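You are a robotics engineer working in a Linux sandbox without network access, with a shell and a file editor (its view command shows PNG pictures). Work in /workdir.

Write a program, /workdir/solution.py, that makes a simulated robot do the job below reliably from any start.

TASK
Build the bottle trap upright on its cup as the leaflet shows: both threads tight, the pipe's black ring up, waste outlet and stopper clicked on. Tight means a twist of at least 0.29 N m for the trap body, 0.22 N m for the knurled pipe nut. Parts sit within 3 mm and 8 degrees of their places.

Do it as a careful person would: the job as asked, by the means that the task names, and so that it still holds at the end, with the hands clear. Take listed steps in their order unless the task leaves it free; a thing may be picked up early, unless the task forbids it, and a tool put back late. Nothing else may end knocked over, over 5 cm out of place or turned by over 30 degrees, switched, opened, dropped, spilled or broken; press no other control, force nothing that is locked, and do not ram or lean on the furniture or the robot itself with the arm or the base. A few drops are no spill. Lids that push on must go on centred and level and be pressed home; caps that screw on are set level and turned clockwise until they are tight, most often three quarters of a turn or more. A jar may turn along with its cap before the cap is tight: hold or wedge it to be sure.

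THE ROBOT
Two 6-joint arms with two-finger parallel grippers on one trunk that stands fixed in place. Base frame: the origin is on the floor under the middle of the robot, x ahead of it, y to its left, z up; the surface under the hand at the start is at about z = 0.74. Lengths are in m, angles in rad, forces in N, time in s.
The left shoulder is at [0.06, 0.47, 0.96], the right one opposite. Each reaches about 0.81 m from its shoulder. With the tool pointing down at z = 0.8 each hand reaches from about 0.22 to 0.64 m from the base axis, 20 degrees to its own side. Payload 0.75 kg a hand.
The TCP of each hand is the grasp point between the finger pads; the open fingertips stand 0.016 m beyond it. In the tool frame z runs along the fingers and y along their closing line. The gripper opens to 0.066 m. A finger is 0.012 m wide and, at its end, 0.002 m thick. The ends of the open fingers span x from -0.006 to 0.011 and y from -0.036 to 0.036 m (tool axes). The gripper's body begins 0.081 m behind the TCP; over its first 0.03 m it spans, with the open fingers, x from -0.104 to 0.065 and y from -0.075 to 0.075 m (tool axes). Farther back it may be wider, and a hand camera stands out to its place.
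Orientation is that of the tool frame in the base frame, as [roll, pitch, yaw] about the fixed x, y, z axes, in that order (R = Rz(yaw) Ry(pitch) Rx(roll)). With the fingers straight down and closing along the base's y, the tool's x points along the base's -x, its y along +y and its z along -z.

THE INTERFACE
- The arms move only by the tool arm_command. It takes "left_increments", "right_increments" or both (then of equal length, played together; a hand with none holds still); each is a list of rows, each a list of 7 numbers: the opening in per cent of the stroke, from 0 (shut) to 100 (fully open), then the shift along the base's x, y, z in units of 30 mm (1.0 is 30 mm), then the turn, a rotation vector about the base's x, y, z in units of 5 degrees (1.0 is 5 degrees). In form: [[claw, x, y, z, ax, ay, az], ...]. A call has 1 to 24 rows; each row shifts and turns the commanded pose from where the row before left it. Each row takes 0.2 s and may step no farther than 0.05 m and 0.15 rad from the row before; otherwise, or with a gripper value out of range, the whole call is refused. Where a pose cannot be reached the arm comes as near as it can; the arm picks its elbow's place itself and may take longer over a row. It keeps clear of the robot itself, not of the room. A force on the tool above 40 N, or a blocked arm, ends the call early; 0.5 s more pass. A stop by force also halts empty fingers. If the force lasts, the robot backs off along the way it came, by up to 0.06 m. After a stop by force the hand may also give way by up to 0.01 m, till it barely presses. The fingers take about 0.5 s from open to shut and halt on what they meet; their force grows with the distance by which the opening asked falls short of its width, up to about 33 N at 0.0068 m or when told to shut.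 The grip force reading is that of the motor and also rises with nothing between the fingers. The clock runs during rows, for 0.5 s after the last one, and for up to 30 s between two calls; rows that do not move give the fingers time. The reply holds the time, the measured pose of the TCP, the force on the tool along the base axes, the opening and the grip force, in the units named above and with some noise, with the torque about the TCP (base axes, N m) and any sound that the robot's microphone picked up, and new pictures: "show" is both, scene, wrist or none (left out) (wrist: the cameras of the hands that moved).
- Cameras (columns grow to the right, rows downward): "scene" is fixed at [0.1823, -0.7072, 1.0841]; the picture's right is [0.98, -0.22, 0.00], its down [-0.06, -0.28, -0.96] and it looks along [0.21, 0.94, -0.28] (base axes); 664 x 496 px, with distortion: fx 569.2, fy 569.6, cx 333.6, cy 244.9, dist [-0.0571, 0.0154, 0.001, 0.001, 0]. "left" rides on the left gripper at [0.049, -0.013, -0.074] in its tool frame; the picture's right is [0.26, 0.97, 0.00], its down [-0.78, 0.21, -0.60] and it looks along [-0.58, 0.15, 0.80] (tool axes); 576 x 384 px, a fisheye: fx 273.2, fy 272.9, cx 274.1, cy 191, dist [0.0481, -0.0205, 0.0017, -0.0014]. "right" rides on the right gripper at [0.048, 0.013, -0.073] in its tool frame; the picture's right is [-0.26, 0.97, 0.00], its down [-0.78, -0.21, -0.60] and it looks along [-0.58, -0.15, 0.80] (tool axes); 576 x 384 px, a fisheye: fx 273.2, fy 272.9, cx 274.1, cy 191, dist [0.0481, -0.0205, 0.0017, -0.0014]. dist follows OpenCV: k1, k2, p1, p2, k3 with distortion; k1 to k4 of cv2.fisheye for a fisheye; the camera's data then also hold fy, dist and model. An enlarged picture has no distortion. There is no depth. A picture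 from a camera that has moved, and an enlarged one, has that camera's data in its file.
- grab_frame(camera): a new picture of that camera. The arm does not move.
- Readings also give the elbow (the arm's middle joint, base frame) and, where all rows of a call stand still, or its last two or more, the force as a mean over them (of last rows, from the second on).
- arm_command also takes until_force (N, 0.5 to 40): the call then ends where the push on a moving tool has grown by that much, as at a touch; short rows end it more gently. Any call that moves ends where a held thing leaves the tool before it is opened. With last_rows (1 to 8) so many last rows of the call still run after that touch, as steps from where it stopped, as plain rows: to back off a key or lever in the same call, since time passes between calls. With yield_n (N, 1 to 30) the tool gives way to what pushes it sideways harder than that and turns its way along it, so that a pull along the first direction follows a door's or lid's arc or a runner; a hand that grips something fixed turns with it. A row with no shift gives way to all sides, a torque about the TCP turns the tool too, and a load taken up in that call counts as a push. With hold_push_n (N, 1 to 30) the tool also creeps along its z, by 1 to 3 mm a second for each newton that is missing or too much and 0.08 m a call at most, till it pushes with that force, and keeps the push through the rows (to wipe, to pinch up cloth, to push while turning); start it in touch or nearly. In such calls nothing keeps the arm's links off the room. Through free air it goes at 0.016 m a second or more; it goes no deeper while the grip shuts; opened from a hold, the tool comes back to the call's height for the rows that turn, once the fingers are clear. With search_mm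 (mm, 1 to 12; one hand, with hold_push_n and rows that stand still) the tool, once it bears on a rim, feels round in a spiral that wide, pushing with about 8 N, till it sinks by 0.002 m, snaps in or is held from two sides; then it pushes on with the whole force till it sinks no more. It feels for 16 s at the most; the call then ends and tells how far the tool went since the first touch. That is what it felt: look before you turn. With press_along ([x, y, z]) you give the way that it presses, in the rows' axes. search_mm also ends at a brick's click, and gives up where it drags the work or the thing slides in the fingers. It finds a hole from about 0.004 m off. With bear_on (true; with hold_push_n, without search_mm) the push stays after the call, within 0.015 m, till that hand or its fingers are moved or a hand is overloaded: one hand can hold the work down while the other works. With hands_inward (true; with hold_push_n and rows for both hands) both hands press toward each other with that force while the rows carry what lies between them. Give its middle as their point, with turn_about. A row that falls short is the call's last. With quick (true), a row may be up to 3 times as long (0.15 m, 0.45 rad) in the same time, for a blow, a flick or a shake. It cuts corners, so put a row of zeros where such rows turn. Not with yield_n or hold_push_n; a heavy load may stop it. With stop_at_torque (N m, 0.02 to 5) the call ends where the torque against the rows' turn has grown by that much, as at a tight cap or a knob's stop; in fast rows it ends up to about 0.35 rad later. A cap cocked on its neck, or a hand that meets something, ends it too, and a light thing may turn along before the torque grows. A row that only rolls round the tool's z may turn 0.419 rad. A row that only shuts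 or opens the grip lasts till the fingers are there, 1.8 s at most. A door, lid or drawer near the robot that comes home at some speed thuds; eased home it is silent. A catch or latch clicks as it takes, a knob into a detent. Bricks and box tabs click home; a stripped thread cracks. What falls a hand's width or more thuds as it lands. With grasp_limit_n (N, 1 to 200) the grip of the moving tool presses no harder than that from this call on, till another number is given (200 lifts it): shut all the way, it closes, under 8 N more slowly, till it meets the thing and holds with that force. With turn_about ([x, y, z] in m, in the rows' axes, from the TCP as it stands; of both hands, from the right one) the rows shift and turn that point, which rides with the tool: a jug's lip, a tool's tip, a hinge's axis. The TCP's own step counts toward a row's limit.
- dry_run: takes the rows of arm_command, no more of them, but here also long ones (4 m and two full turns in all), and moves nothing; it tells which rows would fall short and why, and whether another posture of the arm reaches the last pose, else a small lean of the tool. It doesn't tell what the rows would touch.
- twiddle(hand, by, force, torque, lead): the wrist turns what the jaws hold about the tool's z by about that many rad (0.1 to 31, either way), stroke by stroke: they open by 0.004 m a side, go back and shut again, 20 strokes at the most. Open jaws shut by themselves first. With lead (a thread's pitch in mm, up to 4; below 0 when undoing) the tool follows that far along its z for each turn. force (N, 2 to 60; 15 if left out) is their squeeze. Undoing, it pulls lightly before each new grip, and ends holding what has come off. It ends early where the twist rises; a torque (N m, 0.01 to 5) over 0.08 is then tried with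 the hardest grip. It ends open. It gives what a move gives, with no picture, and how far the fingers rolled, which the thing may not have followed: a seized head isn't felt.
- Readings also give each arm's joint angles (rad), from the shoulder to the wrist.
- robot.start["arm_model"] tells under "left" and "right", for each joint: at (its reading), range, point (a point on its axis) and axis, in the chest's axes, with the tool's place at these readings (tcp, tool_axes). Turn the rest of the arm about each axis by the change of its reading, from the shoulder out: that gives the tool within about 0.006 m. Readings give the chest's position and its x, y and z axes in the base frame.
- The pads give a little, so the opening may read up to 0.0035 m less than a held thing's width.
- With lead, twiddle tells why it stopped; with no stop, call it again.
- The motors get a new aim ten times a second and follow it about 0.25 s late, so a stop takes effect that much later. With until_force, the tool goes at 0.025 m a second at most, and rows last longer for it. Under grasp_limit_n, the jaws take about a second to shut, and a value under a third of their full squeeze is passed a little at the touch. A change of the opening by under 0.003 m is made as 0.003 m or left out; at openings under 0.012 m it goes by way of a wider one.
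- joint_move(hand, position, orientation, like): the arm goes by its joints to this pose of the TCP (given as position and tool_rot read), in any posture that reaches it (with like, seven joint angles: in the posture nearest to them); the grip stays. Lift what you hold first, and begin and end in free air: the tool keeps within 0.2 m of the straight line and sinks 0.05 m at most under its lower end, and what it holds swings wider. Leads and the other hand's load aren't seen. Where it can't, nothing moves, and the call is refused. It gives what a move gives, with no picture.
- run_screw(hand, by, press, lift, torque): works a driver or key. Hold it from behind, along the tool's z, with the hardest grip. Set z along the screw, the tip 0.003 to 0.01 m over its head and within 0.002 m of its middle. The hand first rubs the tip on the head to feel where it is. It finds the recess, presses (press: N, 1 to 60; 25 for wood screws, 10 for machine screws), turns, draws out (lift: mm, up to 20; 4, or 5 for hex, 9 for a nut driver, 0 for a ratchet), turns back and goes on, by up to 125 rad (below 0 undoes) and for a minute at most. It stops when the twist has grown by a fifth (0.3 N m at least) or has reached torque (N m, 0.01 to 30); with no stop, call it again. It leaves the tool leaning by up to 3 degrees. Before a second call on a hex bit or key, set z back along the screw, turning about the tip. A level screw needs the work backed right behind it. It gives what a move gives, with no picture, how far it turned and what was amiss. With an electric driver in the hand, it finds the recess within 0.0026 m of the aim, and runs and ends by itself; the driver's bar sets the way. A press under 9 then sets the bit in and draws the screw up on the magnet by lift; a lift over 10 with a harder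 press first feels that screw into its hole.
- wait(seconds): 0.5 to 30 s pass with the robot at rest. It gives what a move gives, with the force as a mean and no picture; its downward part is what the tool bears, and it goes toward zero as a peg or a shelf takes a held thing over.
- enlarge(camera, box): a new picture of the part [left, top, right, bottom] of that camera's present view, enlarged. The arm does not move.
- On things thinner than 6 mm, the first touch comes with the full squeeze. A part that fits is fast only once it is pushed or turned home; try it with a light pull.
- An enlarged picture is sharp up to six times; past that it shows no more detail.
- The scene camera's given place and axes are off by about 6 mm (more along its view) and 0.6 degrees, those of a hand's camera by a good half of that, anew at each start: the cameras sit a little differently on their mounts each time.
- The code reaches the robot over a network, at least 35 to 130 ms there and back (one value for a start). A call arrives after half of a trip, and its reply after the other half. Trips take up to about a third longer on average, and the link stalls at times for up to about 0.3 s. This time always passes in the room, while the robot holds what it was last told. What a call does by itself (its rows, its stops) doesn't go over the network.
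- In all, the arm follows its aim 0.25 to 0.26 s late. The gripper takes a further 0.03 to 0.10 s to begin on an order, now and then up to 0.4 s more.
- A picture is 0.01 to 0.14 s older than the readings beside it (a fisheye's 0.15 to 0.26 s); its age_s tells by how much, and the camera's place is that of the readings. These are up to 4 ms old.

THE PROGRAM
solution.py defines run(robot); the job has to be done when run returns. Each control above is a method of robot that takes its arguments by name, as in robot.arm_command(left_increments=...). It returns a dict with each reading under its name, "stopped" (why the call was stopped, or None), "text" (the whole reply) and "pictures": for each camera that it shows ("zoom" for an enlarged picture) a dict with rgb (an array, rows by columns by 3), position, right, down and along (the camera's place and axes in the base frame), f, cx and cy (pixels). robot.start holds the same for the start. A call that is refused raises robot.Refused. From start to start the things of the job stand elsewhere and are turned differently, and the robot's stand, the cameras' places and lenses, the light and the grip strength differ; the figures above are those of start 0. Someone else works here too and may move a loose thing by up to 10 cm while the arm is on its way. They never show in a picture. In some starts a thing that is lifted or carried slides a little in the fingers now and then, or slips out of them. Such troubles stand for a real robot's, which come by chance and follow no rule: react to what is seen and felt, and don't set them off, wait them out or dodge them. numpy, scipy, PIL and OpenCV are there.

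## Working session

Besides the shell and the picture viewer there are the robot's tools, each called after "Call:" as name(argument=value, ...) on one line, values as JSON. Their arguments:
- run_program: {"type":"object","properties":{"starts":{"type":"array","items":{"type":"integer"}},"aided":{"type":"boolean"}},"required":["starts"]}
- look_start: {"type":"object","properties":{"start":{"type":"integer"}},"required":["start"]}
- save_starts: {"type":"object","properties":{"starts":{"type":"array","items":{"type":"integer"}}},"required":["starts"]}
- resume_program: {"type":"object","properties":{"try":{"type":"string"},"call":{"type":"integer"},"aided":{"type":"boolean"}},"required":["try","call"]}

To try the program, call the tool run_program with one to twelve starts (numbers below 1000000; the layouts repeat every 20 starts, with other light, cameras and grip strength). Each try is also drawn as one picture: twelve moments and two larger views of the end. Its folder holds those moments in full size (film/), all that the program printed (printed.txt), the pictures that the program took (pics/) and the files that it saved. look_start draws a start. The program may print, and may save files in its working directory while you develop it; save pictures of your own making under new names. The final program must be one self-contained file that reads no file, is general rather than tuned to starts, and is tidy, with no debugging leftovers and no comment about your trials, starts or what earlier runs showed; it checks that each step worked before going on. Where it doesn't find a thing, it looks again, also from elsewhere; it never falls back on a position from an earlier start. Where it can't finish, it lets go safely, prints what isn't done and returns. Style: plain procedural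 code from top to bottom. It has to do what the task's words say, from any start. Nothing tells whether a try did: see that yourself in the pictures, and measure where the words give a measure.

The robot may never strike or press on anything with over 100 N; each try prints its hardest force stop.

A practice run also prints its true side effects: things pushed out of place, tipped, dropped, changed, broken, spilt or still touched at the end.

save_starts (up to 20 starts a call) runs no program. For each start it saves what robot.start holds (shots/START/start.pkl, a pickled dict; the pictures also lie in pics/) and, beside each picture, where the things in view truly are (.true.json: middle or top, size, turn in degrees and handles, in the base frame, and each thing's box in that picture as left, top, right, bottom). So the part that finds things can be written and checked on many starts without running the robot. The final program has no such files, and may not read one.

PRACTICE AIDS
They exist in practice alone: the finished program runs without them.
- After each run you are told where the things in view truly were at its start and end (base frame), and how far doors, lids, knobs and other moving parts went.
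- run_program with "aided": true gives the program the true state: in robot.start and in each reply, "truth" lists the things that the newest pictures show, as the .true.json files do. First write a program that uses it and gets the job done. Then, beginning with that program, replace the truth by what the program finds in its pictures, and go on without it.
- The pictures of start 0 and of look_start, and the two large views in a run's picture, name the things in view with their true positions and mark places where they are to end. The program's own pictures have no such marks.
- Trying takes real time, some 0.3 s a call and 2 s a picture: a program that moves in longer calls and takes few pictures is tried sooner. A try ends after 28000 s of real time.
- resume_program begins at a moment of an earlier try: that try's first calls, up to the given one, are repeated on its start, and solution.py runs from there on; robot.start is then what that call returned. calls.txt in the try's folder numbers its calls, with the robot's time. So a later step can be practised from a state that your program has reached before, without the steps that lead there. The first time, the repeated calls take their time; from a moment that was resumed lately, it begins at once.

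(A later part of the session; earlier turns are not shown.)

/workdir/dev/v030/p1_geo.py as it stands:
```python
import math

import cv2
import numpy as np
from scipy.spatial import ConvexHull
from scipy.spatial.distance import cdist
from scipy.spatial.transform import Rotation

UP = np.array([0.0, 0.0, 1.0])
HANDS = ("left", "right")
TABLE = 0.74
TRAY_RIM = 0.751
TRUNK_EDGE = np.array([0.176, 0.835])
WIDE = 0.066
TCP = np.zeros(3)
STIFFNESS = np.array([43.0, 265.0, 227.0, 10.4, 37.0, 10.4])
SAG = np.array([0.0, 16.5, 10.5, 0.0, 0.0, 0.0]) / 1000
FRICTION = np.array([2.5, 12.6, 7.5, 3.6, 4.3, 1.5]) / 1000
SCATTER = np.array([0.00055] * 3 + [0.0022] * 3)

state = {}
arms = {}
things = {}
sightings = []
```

```bash
cd /workdir; ls; ls dev; wc -l dev/p*.py
```

```text
__pycache__
dev
pics
runs
shots
solution.py
start0
view
a1.py
a10.py
a11.py
a2.py
a3.py
a4.py
a5.py
a6.py
a7.py
a8.py
a9.py
b1.py
b2.py
b3.py
b4.py
b5.py
b6.py
b7.py
c1.py
c2.py
d0.py
d1.py
d2.py
d3.py
d4.py
dbg.py
drift.py
ds.py
e1.py
e10.py
e11.py
e12.py
e13.py
e14.py
e15.py
e16.py
e17.py
e18.py
e19.py
e2.py
e20.py
e21.py
e22.py
e23.py
e24.py
e25.py
e3.py
e4.py
e5.py
e6.py
e7.py
e8.py
e9.py
ed.py
explib.py
fit0.py
fits004.pkl
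fits005.pkl
kin.py
last.sh
lib.py
m1.py
metric.pkl
mk.sh
mot.py
old
p1_geo.py
p2_shapes.py
p3_vis.py
p4_mot.py
p5_see.py
p6_job.py
param_shapes.py
refit.py
s1.py
shapes.py
sheet.py
showall.py
showfits.py
sim.py
sumdrop.py
summ.py
sym.pkl
tr.sh
v030
v032
vis.py
vis_old.py
x1.py
x10.py
x11.py
x12.py
x13.py
x14.py
x15.py
x16.py
x17.py
x18.py
x2.py
x3.py
x4.py
x5.py
x6.py
x7.py
x8.py
x9.py
yaws.py
   30 dev/p1_geo.py
   93 dev/p2_shapes.py
  346 dev/p3_vis.py
  381 dev/p4_mot.py
  206 dev/p5_see.py
  746 dev/p6_job.py
   15 dev/param_shapes.py
 1817 total
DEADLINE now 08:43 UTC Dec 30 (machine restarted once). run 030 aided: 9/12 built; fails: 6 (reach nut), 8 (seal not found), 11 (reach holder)
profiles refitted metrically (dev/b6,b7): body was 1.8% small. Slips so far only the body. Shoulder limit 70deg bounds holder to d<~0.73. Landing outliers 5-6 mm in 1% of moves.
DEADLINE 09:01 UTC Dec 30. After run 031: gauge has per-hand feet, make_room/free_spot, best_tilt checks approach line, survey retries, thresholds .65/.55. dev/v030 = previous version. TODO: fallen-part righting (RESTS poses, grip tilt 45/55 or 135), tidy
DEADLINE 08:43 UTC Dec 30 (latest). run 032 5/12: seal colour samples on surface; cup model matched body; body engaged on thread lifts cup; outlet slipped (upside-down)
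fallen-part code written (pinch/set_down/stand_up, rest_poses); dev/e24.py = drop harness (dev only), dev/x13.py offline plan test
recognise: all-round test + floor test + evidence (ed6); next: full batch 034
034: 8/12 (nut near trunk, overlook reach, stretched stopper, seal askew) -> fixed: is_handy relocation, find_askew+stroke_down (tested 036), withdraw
```

```bash
cd /workdir; cat dev/p1_geo.py dev/p2_shapes.py
```

```text
import itertools
import math
from collections import Counter

import cv2
import numpy as np
from scipy.spatial import ConvexHull
from scipy.spatial.distance import cdist
from scipy.spatial.transform import Rotation

UP = np.array([0.0, 0.0, 1.0])
HANDS = ("left", "right")
TABLE = 0.74
TRAY_FLOOR = 0.745
TRAY_RIM = 0.751
TRUNK_EDGE = np.array([0.176, 0.835])
WIDE = 0.066
TCP = np.zeros(3)
STIFFNESS = np.array([43.0, 265.0, 227.0, 10.4, 37.0, 10.4])
SAG = np.array([0.0, 16.5, 10.5, 0.0, 0.0, 0.0]) / 1000
FRICTION = np.array([2.5, 12.6, 7.5, 3.6, 4.3, 1.5]) / 1000
SCATTER = np.array([0.00055] * 3 + [0.0022] * 3)

state = {}
arms = {}
things = {}
sightings = []
missing = {}
fallen = set()
attempts = Counter()

# Half cross-sections of the parts as (radius, height, marks) in mm. R marks a rim that shows as an edge,
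# S a face that gives a silhouette.
SECTIONS = {
    "cup": [(0, 0, ""), (25.3, 0, ""), (26, 0.8, "RS"), (26, 41.2, ""), (26.9, 41.2, "RS"), (26.9, 44.5, "R"), (22.5, 44.5, "RS"), (22.5, 58.9, "R"), (21.5, 60, "R"), (19.4, 60, "R"), (19.4, 40.9, "R"), (21.9, 40.9, ""), (21.9, 4.9, "R"), (0, 4.9, "")],
    "seal": [(23.7, 0, "R"), (26.5, 0, ""), (27.1, 0.4, "RS"), (27.1, 4.8, "R"), (26.6, 5.1, ""), (23.7, 5.1, "R")],
    "washer": [(17.2, 0, "R"), (19.6, 0, ""), (20.1, 0.3, "RS"), (20.1, 5.6, "R"), (19.5, 6.1, ""), (17.2, 6.1, "R")],
    "body": [(23.5, 0, ""), (26.8, 0, ""), (27.3, 0.4, "RS"), (27.3, 16.3, "R"), (25.5, 16.3, "S"), (25.5, 60.2, "R"), (23, 62.8, ""), (20.4, 62.8, "RS"), (20.4, 75.3, "R"), (19.6, 76.2, "R"), (17.7, 76.2, "R"), (17.7, 61.8, "R"), (21, 61.8, ""), (21, 17, ""), (23.5, 17, "")],
    "spout": [(13.3, 20, ""), (17.1, 20, "S"), (16.9, 56, "R"), (13.3, 56, "R")],
    "pipe": [(12.8, 0, ""), (14.8, 0, ""), (16, 0.9, "RS"), (16, 89.2, "RS"), (16, 94.8, "RS"), (16, 98.8, "R"), (14.8, 100, "R"), (12.8, 100, "R")],
    "nut": [(21.6, 0, "R"), (25, 0, "RS"), (25, 18.6, "R"), (23.6, 20.1, "R"), (16.6, 20.1, "R"), (16.6, 16.7, "R"), (21.6, 16.7, "")],
    "outlet": [(17, 0, "R"), (20.1, 0, "R"), (20.5, 0.4, "S"), (20.5, 37.3, "R"), (29, 37.3, "RS"), (29, 38.7, "R"), (27.8, 40, "R"), (18.4, 40, "R"), (17.1, 36.9, "R"), (17.1, 17.1, ""), (11.8, 17.1, "R"), (11.8, 14.2, "R"), (17, 14.2, "")],
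    "sieve": [(0, 0, ""), (15.3, 0, ""), (16.2, 1.2, "RS"), (16.2, 10.8, "R"), (12.3, 10.8, "R"), (12.3, 2, ""), (4.5, 2, "S"), (4.5, 32.8, "R"), (3.5, 33.9, "R"), (0, 33.9, "")],
    "stopper": [(0, 8, ""), (5, 8, ""), (6, 0, "R"), (11.4, 0, "R"), (11.9, 1.1, "S"), (11.9, 8, "R"), (26.3, 8, "R"), (26.9, 8.7, "S"), (26.9, 14.8, "RS"), (22.4, 16.6, "S"), (16.1, 17.8, "S"), (9, 18.7, "S"), (0, 19, "")],
}
PROFILES = {name: np.array([corner[:2] for corner in section]) / 1000 for name, section in SECTIONS.items()}
EXTENTS = {name: profile.max(0) for name, profile in PROFILES.items()}
SPOUT_HEIGHT = 0.04
TRAY_HALF = np.array([0.14, 0.095])

# The colour of a part on circles of its skin, given as (radius, height) in mm.
COLOURS = {
    "seal": ("black", [(27.3, 2.5), (25.3, 5.3)]),
    "washer": ("blue", [(20.3, 3), (18.6, 6.3)]),
    "pipe": ("black", [(16.2, 92)]),
    "sieve": ("green", [(4.7, 30), (14.3, 11), (14.3, -0.2)]),
}

# Boxes that make up a hand behind its fingers, as ranges of x, y and z in tool axes: the two cameras, the rail and the wrist.
HAND_BOXES = (((49, 68), (-25, 25), (-90, -68)), ((-104, -25), (-25, 25), (-140, -100)), ((-18, 18), (-77, 77), (-103, -81)), ((-25, 25), (-25, 25), (-230, -130)))
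HAND_BODY = np.vstack([np.stack(np.meshgrid(*(np.linspace(low, high, (high - low) // 26 + 2) for low, high in box)), -1).reshape(-1, 3) for box in HAND_BOXES]) / 1000

# How each part is held: by which hand, the point of the tool that goes to the part's axis, its height on the part,
# the opening round the part before and after, and the opening read in the grip. Rings are taken by their wall.
GRIPS = {
    "body": {"hand": "left", "point": (0, 0, 0.016), "height": 0.0655, "open": WIDE, "gap": 0.039},
    "washer": {"hand": "left", "point": (0.0034, -0.01855, 0.016), "height": 0.0025, "open": 0.016, "gap": 0.003},
    "seal": {"hand": "left", "point": (0.0034, -0.0252, 0.016), "height": 0.002, "open": 0.016, "gap": 0.0036},
    "cup": {"hand": "left", "point": (0.0034, 0, 0.016), "height": 0.049, "open": WIDE, "gap": 0.044},
    "sieve": {"hand": "right", "point": (0.0034, 0, 0.011), "height": 0.029, "open": 0.02, "gap": 0.008},
    "nut": {"hand": "right", "point": (0.0034, 0, 0.010), "height": 0.012, "open": WIDE, "gap": 0.0486},
    "outlet": {"hand": "right", "point": (0.0034, 0, 0.008), "height": 0.038, "open": WIDE, "gap": 0.056},
    "pipe": {"hand": "right", "point": (0.0034, 0, 0.010), "height": 0.045, "open": WIDE, "gap": 0.030},
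    "stopper": {"hand": "right", "point": (0.0034, 0, 0.010), "height": 0.011, "open": WIDE, "gap": 0.0525},
}

# The tilts in degrees at which a part that has fallen may lie, and where it can then be pinched: by a hand that comes
# from the side of its top or of its foot, at which height, and how wide it is there.
RESTS = {"cup": (90, 180), "body": (92, 152, 180), "pipe": (90, 180), "nut": (90, 180), "outlet": (77, 180), "sieve": (90, 118), "stopper": (90, 180)}
PINCHES = {
    "cup": (("top", 0.030, 0.052), ("foot", 0.020, 0.052)),
    "body": (("top", 0.072, 0.041), ("foot", 0.010, 0.0545)),
    "pipe": (("top", 0.055, 0.032), ("foot", 0.045, 0.032), ("top", 0.075, 0.032), ("foot", 0.025, 0.032), ("top", 0.035, 0.032)),
    "nut": (("top", 0.011, 0.050), ("foot", 0.009, 0.050)),
    "outlet": (("top", 0.038, 0.058), ("foot", 0.018, 0.041)),
    "sieve": (("top", 0.007, 0.0324), ("foot", 0.005, 0.0324)),
    "stopper": (("top", 0.012, 0.0538), ("foot", 0.011, 0.0538)),
}
PINCH_POINT = np.array([0.0034, 0, 0.011])
FLOORS = {**dict.fromkeys(GRIPS, TRAY_FLOOR), "cup": TABLE, "seal": TABLE + 0.013, "washer": TABLE + 0.013}
REACH = {"left": 0.6, "right": 0.72}
SURVEY = {
    "left": ((0.32, 0.36), (0.30, 0.18), (0.45, 0.42), (0.45, 0.12), (0.42, 0.28)),
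    "right": ((0.31, -0.1), (0.31, 0.06), (0.45, -0.05), (0.30, -0.22), (0.45, -0.2)),
}
PARKING = {"left": np.array([0.3, 0.3, 1.02]), "right": np.array([0.3, -0.24, 1.02])}

# The right hand holds the cup against the twist from the side, low and tilted.
HOLD_POINT = np.array([0.0034, 0, 0.013])
HOLD_TILT = math.radians(61)
HOLD_HEIGHT = 0.036

# Heights of each part's foot above the table: where it must be centred to go on, where it is let go, where it comes
# to rest and how much higher it may stay, and where it ends once it is screwed or clicked home. The rings are let go
# with the fingertips just over the mouth.
FITS_AT = {
    "seal": {"mouth": 0.060, "release": None, "rest": 0.0446, "slack": 0.008, "home": 0.0446},
    "body": {"mouth": 0.060, "release": 0.0555, "rest": 0.0555, "slack": 0.0025, "home": 0.050},
    "pipe": {"mouth": 0.126, "release": 0.090, "rest": 0.069, "slack": 0.003, "home": 0.069},
    "washer": {"mouth": 0.169, "release": None, "rest": 0.126, "slack": 0.02, "home": 0.126},
    "nut": {"mouth": 0.152, "release": 0.124, "rest": 0.122, "slack": 0.004, "home": 0.1159},
    "outlet": {"mouth": 0.169, "release": 0.158, "rest": 0.156, "slack": 0.003, "home": 0.155},
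    "sieve": {"mouth": 0.195, "release": 0.176, "rest": 0.1722, "slack": 0.003, "home": 0.1722},
    "stopper": {"mouth": 0.206, "release": 0.2005, "rest": 0.199, "slack": 0.003, "home": 0.198},
}
# For the threads: the twist they need, and the fingertips' height on the part that is turned and the opening there.
THREADS = {"body": {"twist": 0.29, "height": 0.0655, "gap": 0.039}, "nut": {"twist": 0.22, "height": 0.007, "gap": 0.0484}}
PITCH = 0.002
STROKE = 5.8
TIPS = np.array([0.0, 0.0, 0.016])
TIP_MIDDLE = np.array([0.0034, 0.0, 0.016])
# The opening with which the fingertips press on the parts that click.
CLICKS = {"outlet": 0.045, "stopper": 0.012}
```

```bash
cd /workdir; cat dev/p3_vis.py
```

```text
# Corners of a finger in tool axes, y counted from its side of the gap.
FINGER = np.array([[x, y, z] for z, xs, ys in ((16, (-1.5, 8.3), (0, 1.9)), (-14, (-12, 14.4), (2.9, 15)), (-45, (-23, 28), (5.9, 29)), (-85, (-25, 25), (9, 30))) for x in xs for y in ys]) / 1000
FINGER_FACES = np.unique(ConvexHull(FINGER).equations.round(6), axis=0)
FINGER_EDGES = ((3, 7), (2, 0), (0, 4))


def unit(vector):
    return np.asarray(vector, float) / np.linalg.norm(vector)


def heading(angle):
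    return np.array([math.cos(angle), math.sin(angle), 0.0])


def turn(vector):
    return Rotation.from_rotvec(vector).as_matrix()


def turn_between(a, b):
    return Rotation.from_matrix(b @ a.T).as_rotvec()


def nearest_rotation(matrix):
    u, _, vt = np.linalg.svd(matrix)
    return u @ vt


def across(axis, hint):
    first = hint - axis * (hint @ axis)
    first = unit(first if np.linalg.norm(first) > 1e-9 else np.cross(axis, [0.6, 0.8, 0.0]))
    return first, np.cross(axis, first)


def project(view, points):
    local = (np.asarray(points) - view["at"]) @ view["axes"]
    x, y, z = local[..., 0], local[..., 1], local[..., 2]
    if view.get("model") == "fisheye":
        radius = np.hypot(x, y) + 1e-12
        angle = np.arctan2(radius, z)
        k, a2 = view["dist"], angle * angle
        scale = angle * (1 + a2 * (k[0] + a2 * (k[1] + a2 * (k[2] + a2 * k[3])))) / radius
    else:
        scale = 1 / np.maximum(z, 1e-4)
    return np.stack([view["cx"] + view["f"] * scale * x, view["cy"] + view.get("fy", view["f"]) * scale * y], -1)


def make_view(picture, at, axes, fingers=()):
    smooth = cv2.GaussianBlur(np.sqrt(picture["rgb"].astype(np.float32) + 8) * 16, (0, 0), 0.9)
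    return {**picture, "at": at, "axes": axes, "fingers": fingers, "smooth": smooth}


def inside(view, pixels, margin=4):
    height, width = view["rgb"].shape[:2]
    return (pixels[..., 0] > margin) & (pixels[..., 0] < width - margin) & (pixels[..., 1] > margin) & (pixels[..., 1] < height - margin)


def behind_fingers(view, points):
    hit = np.zeros(len(points), bool)
    for origin, axes in view["fingers"]:
        normals = FINGER_FACES[:, :3] @ axes.T
        start = normals @ (view["at"] - origin) + FINGER_FACES[:, 3] - 0.0007
        rate = (points - view["at"]) @ normals.T
        crossing = -start / np.where(np.abs(rate) < 1e-12, 1e-12, rate)
        enter, leave = np.where(rate < 0, crossing, 0).max(1), np.where(rate >= 0, crossing, 1).min(1)
        hit |= enter < np.minimum(leave, 1)
    return hit


def behind_part(name, base, axis, eye, points):
    """Which points a turned part hides from the eye."""
    profile = PROFILES[name]
    start, ray = points - base, eye - points
    z0, dz = start @ axis, ray @ axis
    a = (ray * ray).sum(1) - dz * dz
    b = (start * ray).sum(1) - z0 * dz
    c = (start * start).sum(1) - z0 * z0
    r1, z1 = profile[:, :1], profile[:, 1:]
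    r2, z2 = np.roll(r1, -1, 0), np.roll(z1, -1, 0)
    rise = np.where(np.abs(z2 - z1) < 2e-6, 2e-6, z2 - z1)
    slope = (r2 - r1) / rise
    r0, dr = r1 + slope * (z0 - z1), slope * dz
    qa, qb, qc = a - dr * dr, b - r0 * dr, c - r0 * r0
    disc = qb * qb - qa * qc
    root = np.sqrt(np.maximum(disc, 0))
    hit = np.zeros(len(points), bool)
    for sign in (-1, 1):
        t = (-qb + sign * root) / np.where(np.abs(qa) < 1e-14, 1e-14, qa)
        share = (z0 + t * dz - z1) / rise
        hit |= ((disc > 0) & (t > 0) & (t < 1) & (share >= 0) & (share <= 1)).any(0)
    return hit


def part_edges(name, base, axis, eye, spacing):
    """Points and tangents on the rims and the silhouette of a turned part."""
    profile = PROFILES[name]
    e1, e2 = across(axis, eye - base)
    far, high = (eye - base) @ e1, (eye - base) @ axis
    step = np.roll(profile, -1, 0) - profile
    normal = np.stack([step[:, 1], -step[:, 0]], 1) / np.linalg.norm(step, axis=1)[:, None]
    rows = [np.zeros((0, 10))]
    for i, (_, _, marks) in enumerate(SECTIONS[name]):
        (r, z), (nr, nz) = profile[i], normal[i]
        if "R" in marks:
            count = max(16, int(2 * math.pi * r / spacing))
            phi = (np.arange(count) + 0.5) * 2 * math.pi / count
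            rows.append(np.stack(np.broadcast_arrays(phi, r, z, *unit(normal[i] + normal[i - 1]), 1.0, 0.0, 0.0, i, 0.0), 1))
        if "S" in marks and abs(cosine := (r - nz * (high - z) / nr) / max(far, 1e-6)) < 0.97:
            length = np.linalg.norm(step[i])
            count = max(1, int(length / spacing))
            share = np.tile((np.arange(count) + 0.5) / count, 2)
            phi = np.repeat([1, -1], count) * math.acos(cosine)
            rows.append(np.stack(np.broadcast_arrays(phi, r + share * step[i, 0], z + share * step[i, 1], nr, nz, 0.0, *step[i] / length, i, share), 1))
    phi, r, z, nr, nz, tphi, tr, tz, corner, share = np.vstack(rows).T[:, :, None]
    radial = np.cos(phi) * e1 + np.sin(phi) * e2
    return base + r * radial + z * axis, tphi * np.cross(axis, radial) + tr * radial + tz * axis, nr * radial + nz * axis, np.hstack([corner, share, radial])


def solids(thing):
    """The turned solids of a thing: name, foot and axis of each."""
    found = [(name, thing["base"] + height * thing["axis"], thing["axis"]) for name, height in thing["parts"].items()]
    if "body" in thing["parts"] and thing.get("spout") is not None:
        found.append(("spout", thing["base"] + (thing["parts"]["body"] + SPOUT_HEIGHT) * thing["axis"], across(thing["axis"], thing["spout"])[0]))
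    return found


def in_sight(view, points, things):
    seen = inside(view, project(view, points)) & ~behind_fingers(view, points)
    for thing in things:
        for solid in solids(thing):
            seen[seen] = ~behind_part(*solid, view["at"], points[seen])
    return seen


def outline(view, thing, spacing, others=()):
    """The edge points of a thing that the camera sees, with their tangents."""
    points, tangents, outward, _ = map(np.vstack, zip(*(part_edges(*solid, view["at"], spacing) for solid in solids(thing))))
    seen = in_sight(view, points + 1e-4 * outward, [thing, *others])
    return points[seen], tangents[seen]


def edge_normals(view, points, tangents):
    pixels = project(view, points)
    along = project(view, points + 1e-4 * tangents) - pixels
    along /= np.linalg.norm(along, axis=-1)[..., None] + 1e-12
    return pixels, np.stack([-along[..., 1], along[..., 0]], -1)


def find_edges(view, pixels, normals, reach):
    """Offsets and strengths of the strongest edges on the normal through each pixel."""
    offsets = np.arange(-reach - 2, reach + 3, dtype=float)
    line = 0
    for side in (-2, 0, 2):
        at = (pixels + side * normals[:, ::-1] * [1, -1])[:, None] + offsets[:, None] * normals[:, None]
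        line = line + cv2.remap(view["smooth"], at.astype(np.float32), None, cv2.INTER_LINEAR, borderMode=cv2.BORDER_REPLICATE) / 3
    slope = np.linalg.norm(line[:, 2:] - line[:, :-2], axis=2) / 2
    before, here, after = slope[:, :-2], slope[:, 1:-1], slope[:, 2:]
    peak = np.where((here > before) & (here >= after), here, 0)
    shift = offsets[2:-2] + np.clip(0.5 * (before - after) / np.minimum(before - 2 * here + after, -1e-9), -0.5, 0.5)
    best = np.argsort(-peak, 1)[:, :5]
    peak = np.take_along_axis(peak, best, 1)
    return np.take_along_axis(shift, best, 1), peak ** 2 / (peak ** 2 + 1.5 ** 2)


def edge_field(view, blur):
    """Smoothed edge direction of each pixel as a double-angle vector."""
    gx = cv2.Sobel(view["smooth"], cv2.CV_32F, 1, 0) / 8
    gy = cv2.Sobel(view["smooth"], cv2.CV_32F, 0, 1) / 8
    xx, yy, xy = (gx * gx).sum(2), (gy * gy).sum(2), (gx * gy).sum(2)
    return cv2.GaussianBlur(np.dstack([xx - yy, 2 * xy]) / (xx + yy + 14)[..., None], (0, 0), blur)


def edge_score(field, pixels, normals, weights=None):
    value = cv2.remap(field, pixels.astype(np.float32), None, cv2.INTER_LINEAR)
    nx, ny = normals[..., 0], normals[..., 1]
    return np.average(value[..., 0] * (nx * nx - ny * ny) + value[..., 1] * 2 * nx * ny, -1, weights)


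def balance(pixels, normals):
    """Weights that give all sides of an outline the same say, however many rims crowd on one of them."""
    facing = normals * np.sign(((pixels - (pixels.min(0) + pixels.max(0)) / 2) * normals).sum(1) + 1e-9)[:, None]
    return 1 / (np.maximum(facing @ facing.T, 0) ** 4).sum(1)


def snap(view, points, tangents, centre, blur, stiffness, pull):
    """The shift and turn about centre that lay model edges on the picture's edges, and how well each point then matches."""
    pixels, normals = edge_normals(view, points, tangents)
    offsets, strengths = find_edges(view, pixels, normals, int(3 * blur + 2))
    slope = np.stack([((project(view, points + 1e-5 * e) - pixels) * normals).sum(1) / 1e-5 for e in np.eye(3)], 1)
    jacobian = np.hstack([slope, np.cross(points - centre, slope)])
    move = np.zeros(6)
    for _ in range(6):
        belief = strengths * np.exp(-0.5 * ((offsets - (jacobian @ move)[:, None]) / blur) ** 2)
        belief /= (belief.sum(1)[:, None] + 0.15) * blur ** 2
        move = np.linalg.solve(jacobian.T @ (belief.sum(1)[:, None] * jacobian) + np.diag(stiffness), jacobian.T @ (belief * offsets).sum(1) + stiffness * pull)
    return move, (strengths * np.exp(-0.5 * ((offsets - (jacobian @ move)[:, None]) / 1.2) ** 2)).max(1)


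def name_of(thing):
    return next(iter(thing["parts"]))


def height_of(thing):
    return max(height + EXTENTS[name][1] for name, height in thing["parts"].items())


def middle_of(thing):
    return thing["base"] + thing["axis"] * height_of(thing) / 2


def lowest(thing):
    return min(base[2] + (PROFILES[name] @ [-math.hypot(*axis[:2]), axis[2]]).min() for name, base, axis in solids(thing))


def is_upright(thing):
    return thing["axis"][2] > 0.92


def rest_poses(parts):
    """The poses in which a thing may lie on the table after a fall, its middle over the origin."""
    poses = []
    for tilt in np.radians((0, *RESTS.get(list(parts)[-1], ()))):
        for yaw in np.radians(np.arange(0, 360, 10) if 0 < tilt < 3 else [0]):
            thing = {"parts": parts, "base": np.zeros(3), "axis": heading(yaw) * math.sin(tilt) + UP * math.cos(tilt)}
            poses.append({**thing, "base": UP * (TABLE + 0.003 - lowest(thing)) - middle_of(thing) * [1, 1, 0]})
    return poses


def refine(view, thing, others=(), blurs=(5, 3, 2, 1.3, 1, 1), lean=0.05, upright=None):
    thing, upright = dict(thing), thing["axis"] if upright is None else upright
    stiffness = np.array([1e4, 1e4, 1e4, *[10 / lean ** 2] * 3])
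    for blur in blurs:
        points, tangents = outline(view, thing, 0.001, others)
        thing["count"] = len(points)
        if len(points) < 30:
            return {**thing, "match": 0.0}
        centre = points.mean(0)
        move, matches = snap(view, points, tangents, centre, blur, stiffness, np.r_[0, 0, 0, np.cross(thing["axis"], upright)])
        thing["base"], thing["axis"] = centre + move[:3] + turn(move[3:]) @ (thing["base"] - centre), turn(move[3:]) @ thing["axis"]
    return {**thing, "match": matches.mean(), "all round": np.average(matches, weights=balance(*edge_normals(view, points, tangents)))}


def find_spout(view, thing, others=(), near=None):
    """The way in which the picture best shows the spout of a thing's body pointing, near a given way or any."""
    field = edge_field(view, 0.0008 * view["f"] / np.linalg.norm(thing["base"] - view["at"]))
    e1, e2 = across(thing["axis"], view["at"] - thing["base"])

    def merit(way):
        trial = {**thing, "spout": way}
        points, tangents, outward, _ = part_edges(*solids(trial)[-1], view["at"], 0.002)
        seen = in_sight(view, points + 1e-4 * outward, [trial, *others])
        return (edge_score(field, *edge_normals(view, points[None, seen], tangents[seen]))[0] - 0.15) * seen.sum() if seen.any() else 0

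    ways = [math.cos(angle) * e1 + math.sin(angle) * e2 for angle in np.arange(0, 2 * math.pi, 0.04)]
    return max((way for way in ways if near is None or way @ near > 0.97 * (ways @ near).max()), key=merit)


def fit(view, thing, others=(), span=0.012, depth=0.012, lean=0.05):
    """The place and axis near the given ones at which a thing best matches the picture."""
    spout, thing = thing.get("spout") if thing.get("gripped") else None, {**thing, "spout": None}
    points, tangents = outline(view, thing, 0.003, others)
    if len(points) < 10:
        return {**thing, "match": 0.0, "count": 0}
    ray = points.mean(0) - view["at"]
    e1, e2 = across(unit(ray), view["axes"][:, 0])
    field = edge_field(view, max(1, 0.0006 * view["f"] / np.linalg.norm(ray)))
    grid = np.arange(-span, span + 1e-9, 0.001)
    plane = (grid[:, None, None] * e1 + grid[:, None] * e2).reshape(-1, 3)
    starts = []
    for deep in np.linspace(-depth, depth, 2 * math.ceil(depth / 0.004) + 1):
        shifts = plane + deep * unit(ray)
        scores = edge_score(field, *edge_normals(view, points + shifts[:, None], tangents))
        starts.append((scores.max(), shifts[scores.argmax()]))
    starts.sort(key=lambda start: -start[0])
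    found = max((refine(view, {**thing, "base": thing["base"] + shift}, others, lean=lean) for _, shift in starts[:4]), key=lambda found: found["match"])
    if "body" in thing["parts"] and found["match"] > 0.3:
        spouted = refine(view, {**found, "spout": find_spout(view, found, others, spout)}, others, (3, 2, 1.3, 1), lean, thing["axis"])
        return max({**found, "spout": spout}, spouted, key=lambda found: found["match"])
    return found


def find_mount(picture, at, axes, gap):
    """Where a hand's camera sits in tool axes, from the edges of the fingers in its picture."""
    view = make_view(picture, at, axes)
    share = np.linspace(0.08, 0.92, 16)[:, None]
    edges = [((FINGER[a] + [0, gap / 2, 0]) * [1, side, 1], (FINGER[b] - FINGER[a]) * [1, side, 1]) for side in (-1, 1) for a, b in FINGER_EDGES]
    points = np.vstack([start + share * way for start, way in edges])
    tangents = np.repeat([unit(way) for _, way in edges], len(share), 0)
    grid = np.arange(-0.0105, 0.011, 0.00075)
    shifts = np.stack(np.meshgrid(grid, grid, grid), -1).reshape(-1, 3)
    view["at"] = at - shifts[edge_score(edge_field(view, 2.0), *edge_normals(view, points + shifts[:, None], tangents)).argmax()]
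    for blur in (3, 2, 1, 1):
        seen = inside(view, project(view, points))
        move, matches = snap(view, points[seen], tangents[seen], view["at"], blur, np.array([1e4] * 3 + [1e9] * 3), np.zeros(6))
        view["at"] = view["at"] - move[:3]
    return view["at"], matches.mean()


def candidates(view, models, spot, extent):
    """The models, shifted over the table round a spot to where their outlines match the picture, the best first."""
    field = edge_field(view, 0.0012 * view["f"] / np.linalg.norm(np.r_[spot[:2], TABLE] - view["at"]))
    fine, coarse = np.arange(-0.019, 0.02, 0.002), np.arange(-extent, extent + 0.01, 0.04)
    shifts = np.stack(np.meshgrid(fine, fine, [0.0]), -1).reshape(-1, 3)
    cells = np.stack(np.meshgrid(spot[0] + coarse, spot[1] + coarse, [0.0]), -1).reshape(-1, 3)
    cells = cells[(cells[:, 0] > 0.19) & (cells[:, 0] < 0.65)]
    scored = []
    for model in models:
        for cell in cells[inside(view, project(view, cells + middle_of(model)))]:
            points, tangents = outline({**view, "fingers": ()}, {**model, "base": model["base"] + cell}, 0.004)
            if len(points) >= 15:
                pixels, normals = edge_normals(view, points, tangents)
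                scores = edge_score(field, project(view, points + shifts[:, None]), normals, balance(pixels, normals))
                if scores.max() > 0.25 and in_sight(view, points + shifts[scores.argmax()], []).mean() > 0.75:
                    scored.append((scores.max(), {**model, "base": model["base"] + cell + shifts[scores.argmax()]}))
    return [model for _, model in sorted(scored, key=lambda pair: -pair[0])]


def colour_fits(view, thing, others=()):
    """Whether a part has its own colour where the picture shows it."""
    name = name_of(thing)
    if name not in COLOURS:
        return True
    colour, circles = COLOURS[name]
    e1, e2 = across(thing["axis"], view["at"] - thing["base"])
    points = np.array([thing["base"] + (r * (math.cos(angle) * e1 + math.sin(angle) * e2) + z * thing["axis"]) / 1000 for r, z in circles for angle in np.arange(0, 6.28, 0.1)])
    points = points[in_sight(view, points, [thing, *others])]
    if len(points) < 5:
        return False
    columns, rows = project(view, points).round().astype(int).T
    red, green, blue = np.median(view["rgb"][rows, columns], 0)
    return {"black": green < 0.55 * np.percentile(view["rgb"][..., 1], 80), "blue": blue > 1.1 * red, "green": green > 1.08 * max(red, blue)}[colour]


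def find_tray(views, near):
    """The middle and the two level axes of the tray whose rim matches these pictures best."""
    grid, share = np.arange(-0.05, 0.051, 0.004), np.linspace(-0.85, 0.85, 12)[:, None]
    middles = np.stack(np.meshgrid(near[0] + grid, near[1] + grid, TRAY_RIM), -1).reshape(-1, 3)
    fields, found = [edge_field(view, 2.0) for view in views], []
    for angle in np.arange(0, math.pi, 0.035):
        axes = np.array([heading(angle), heading(angle + math.pi / 2)])
        halves = axes * TRAY_HALF[:, None]
        points = np.vstack([side * halves[k] + share * halves[1 - k] for k in (0, 1) for side in (-1, 1)])
        tangents = np.repeat(axes[::-1], 2 * len(share), 0)
        scores = sum(edge_score(field, project(view, middles[:, None] + points), edge_normals(view, middles.mean(0) + points, tangents)[1]) for view, field in zip(views, fields))
        found.append((scores.max(), middles[scores.argmax()], axes))
    return max(found, key=lambda tray: tray[0])[1:]
```

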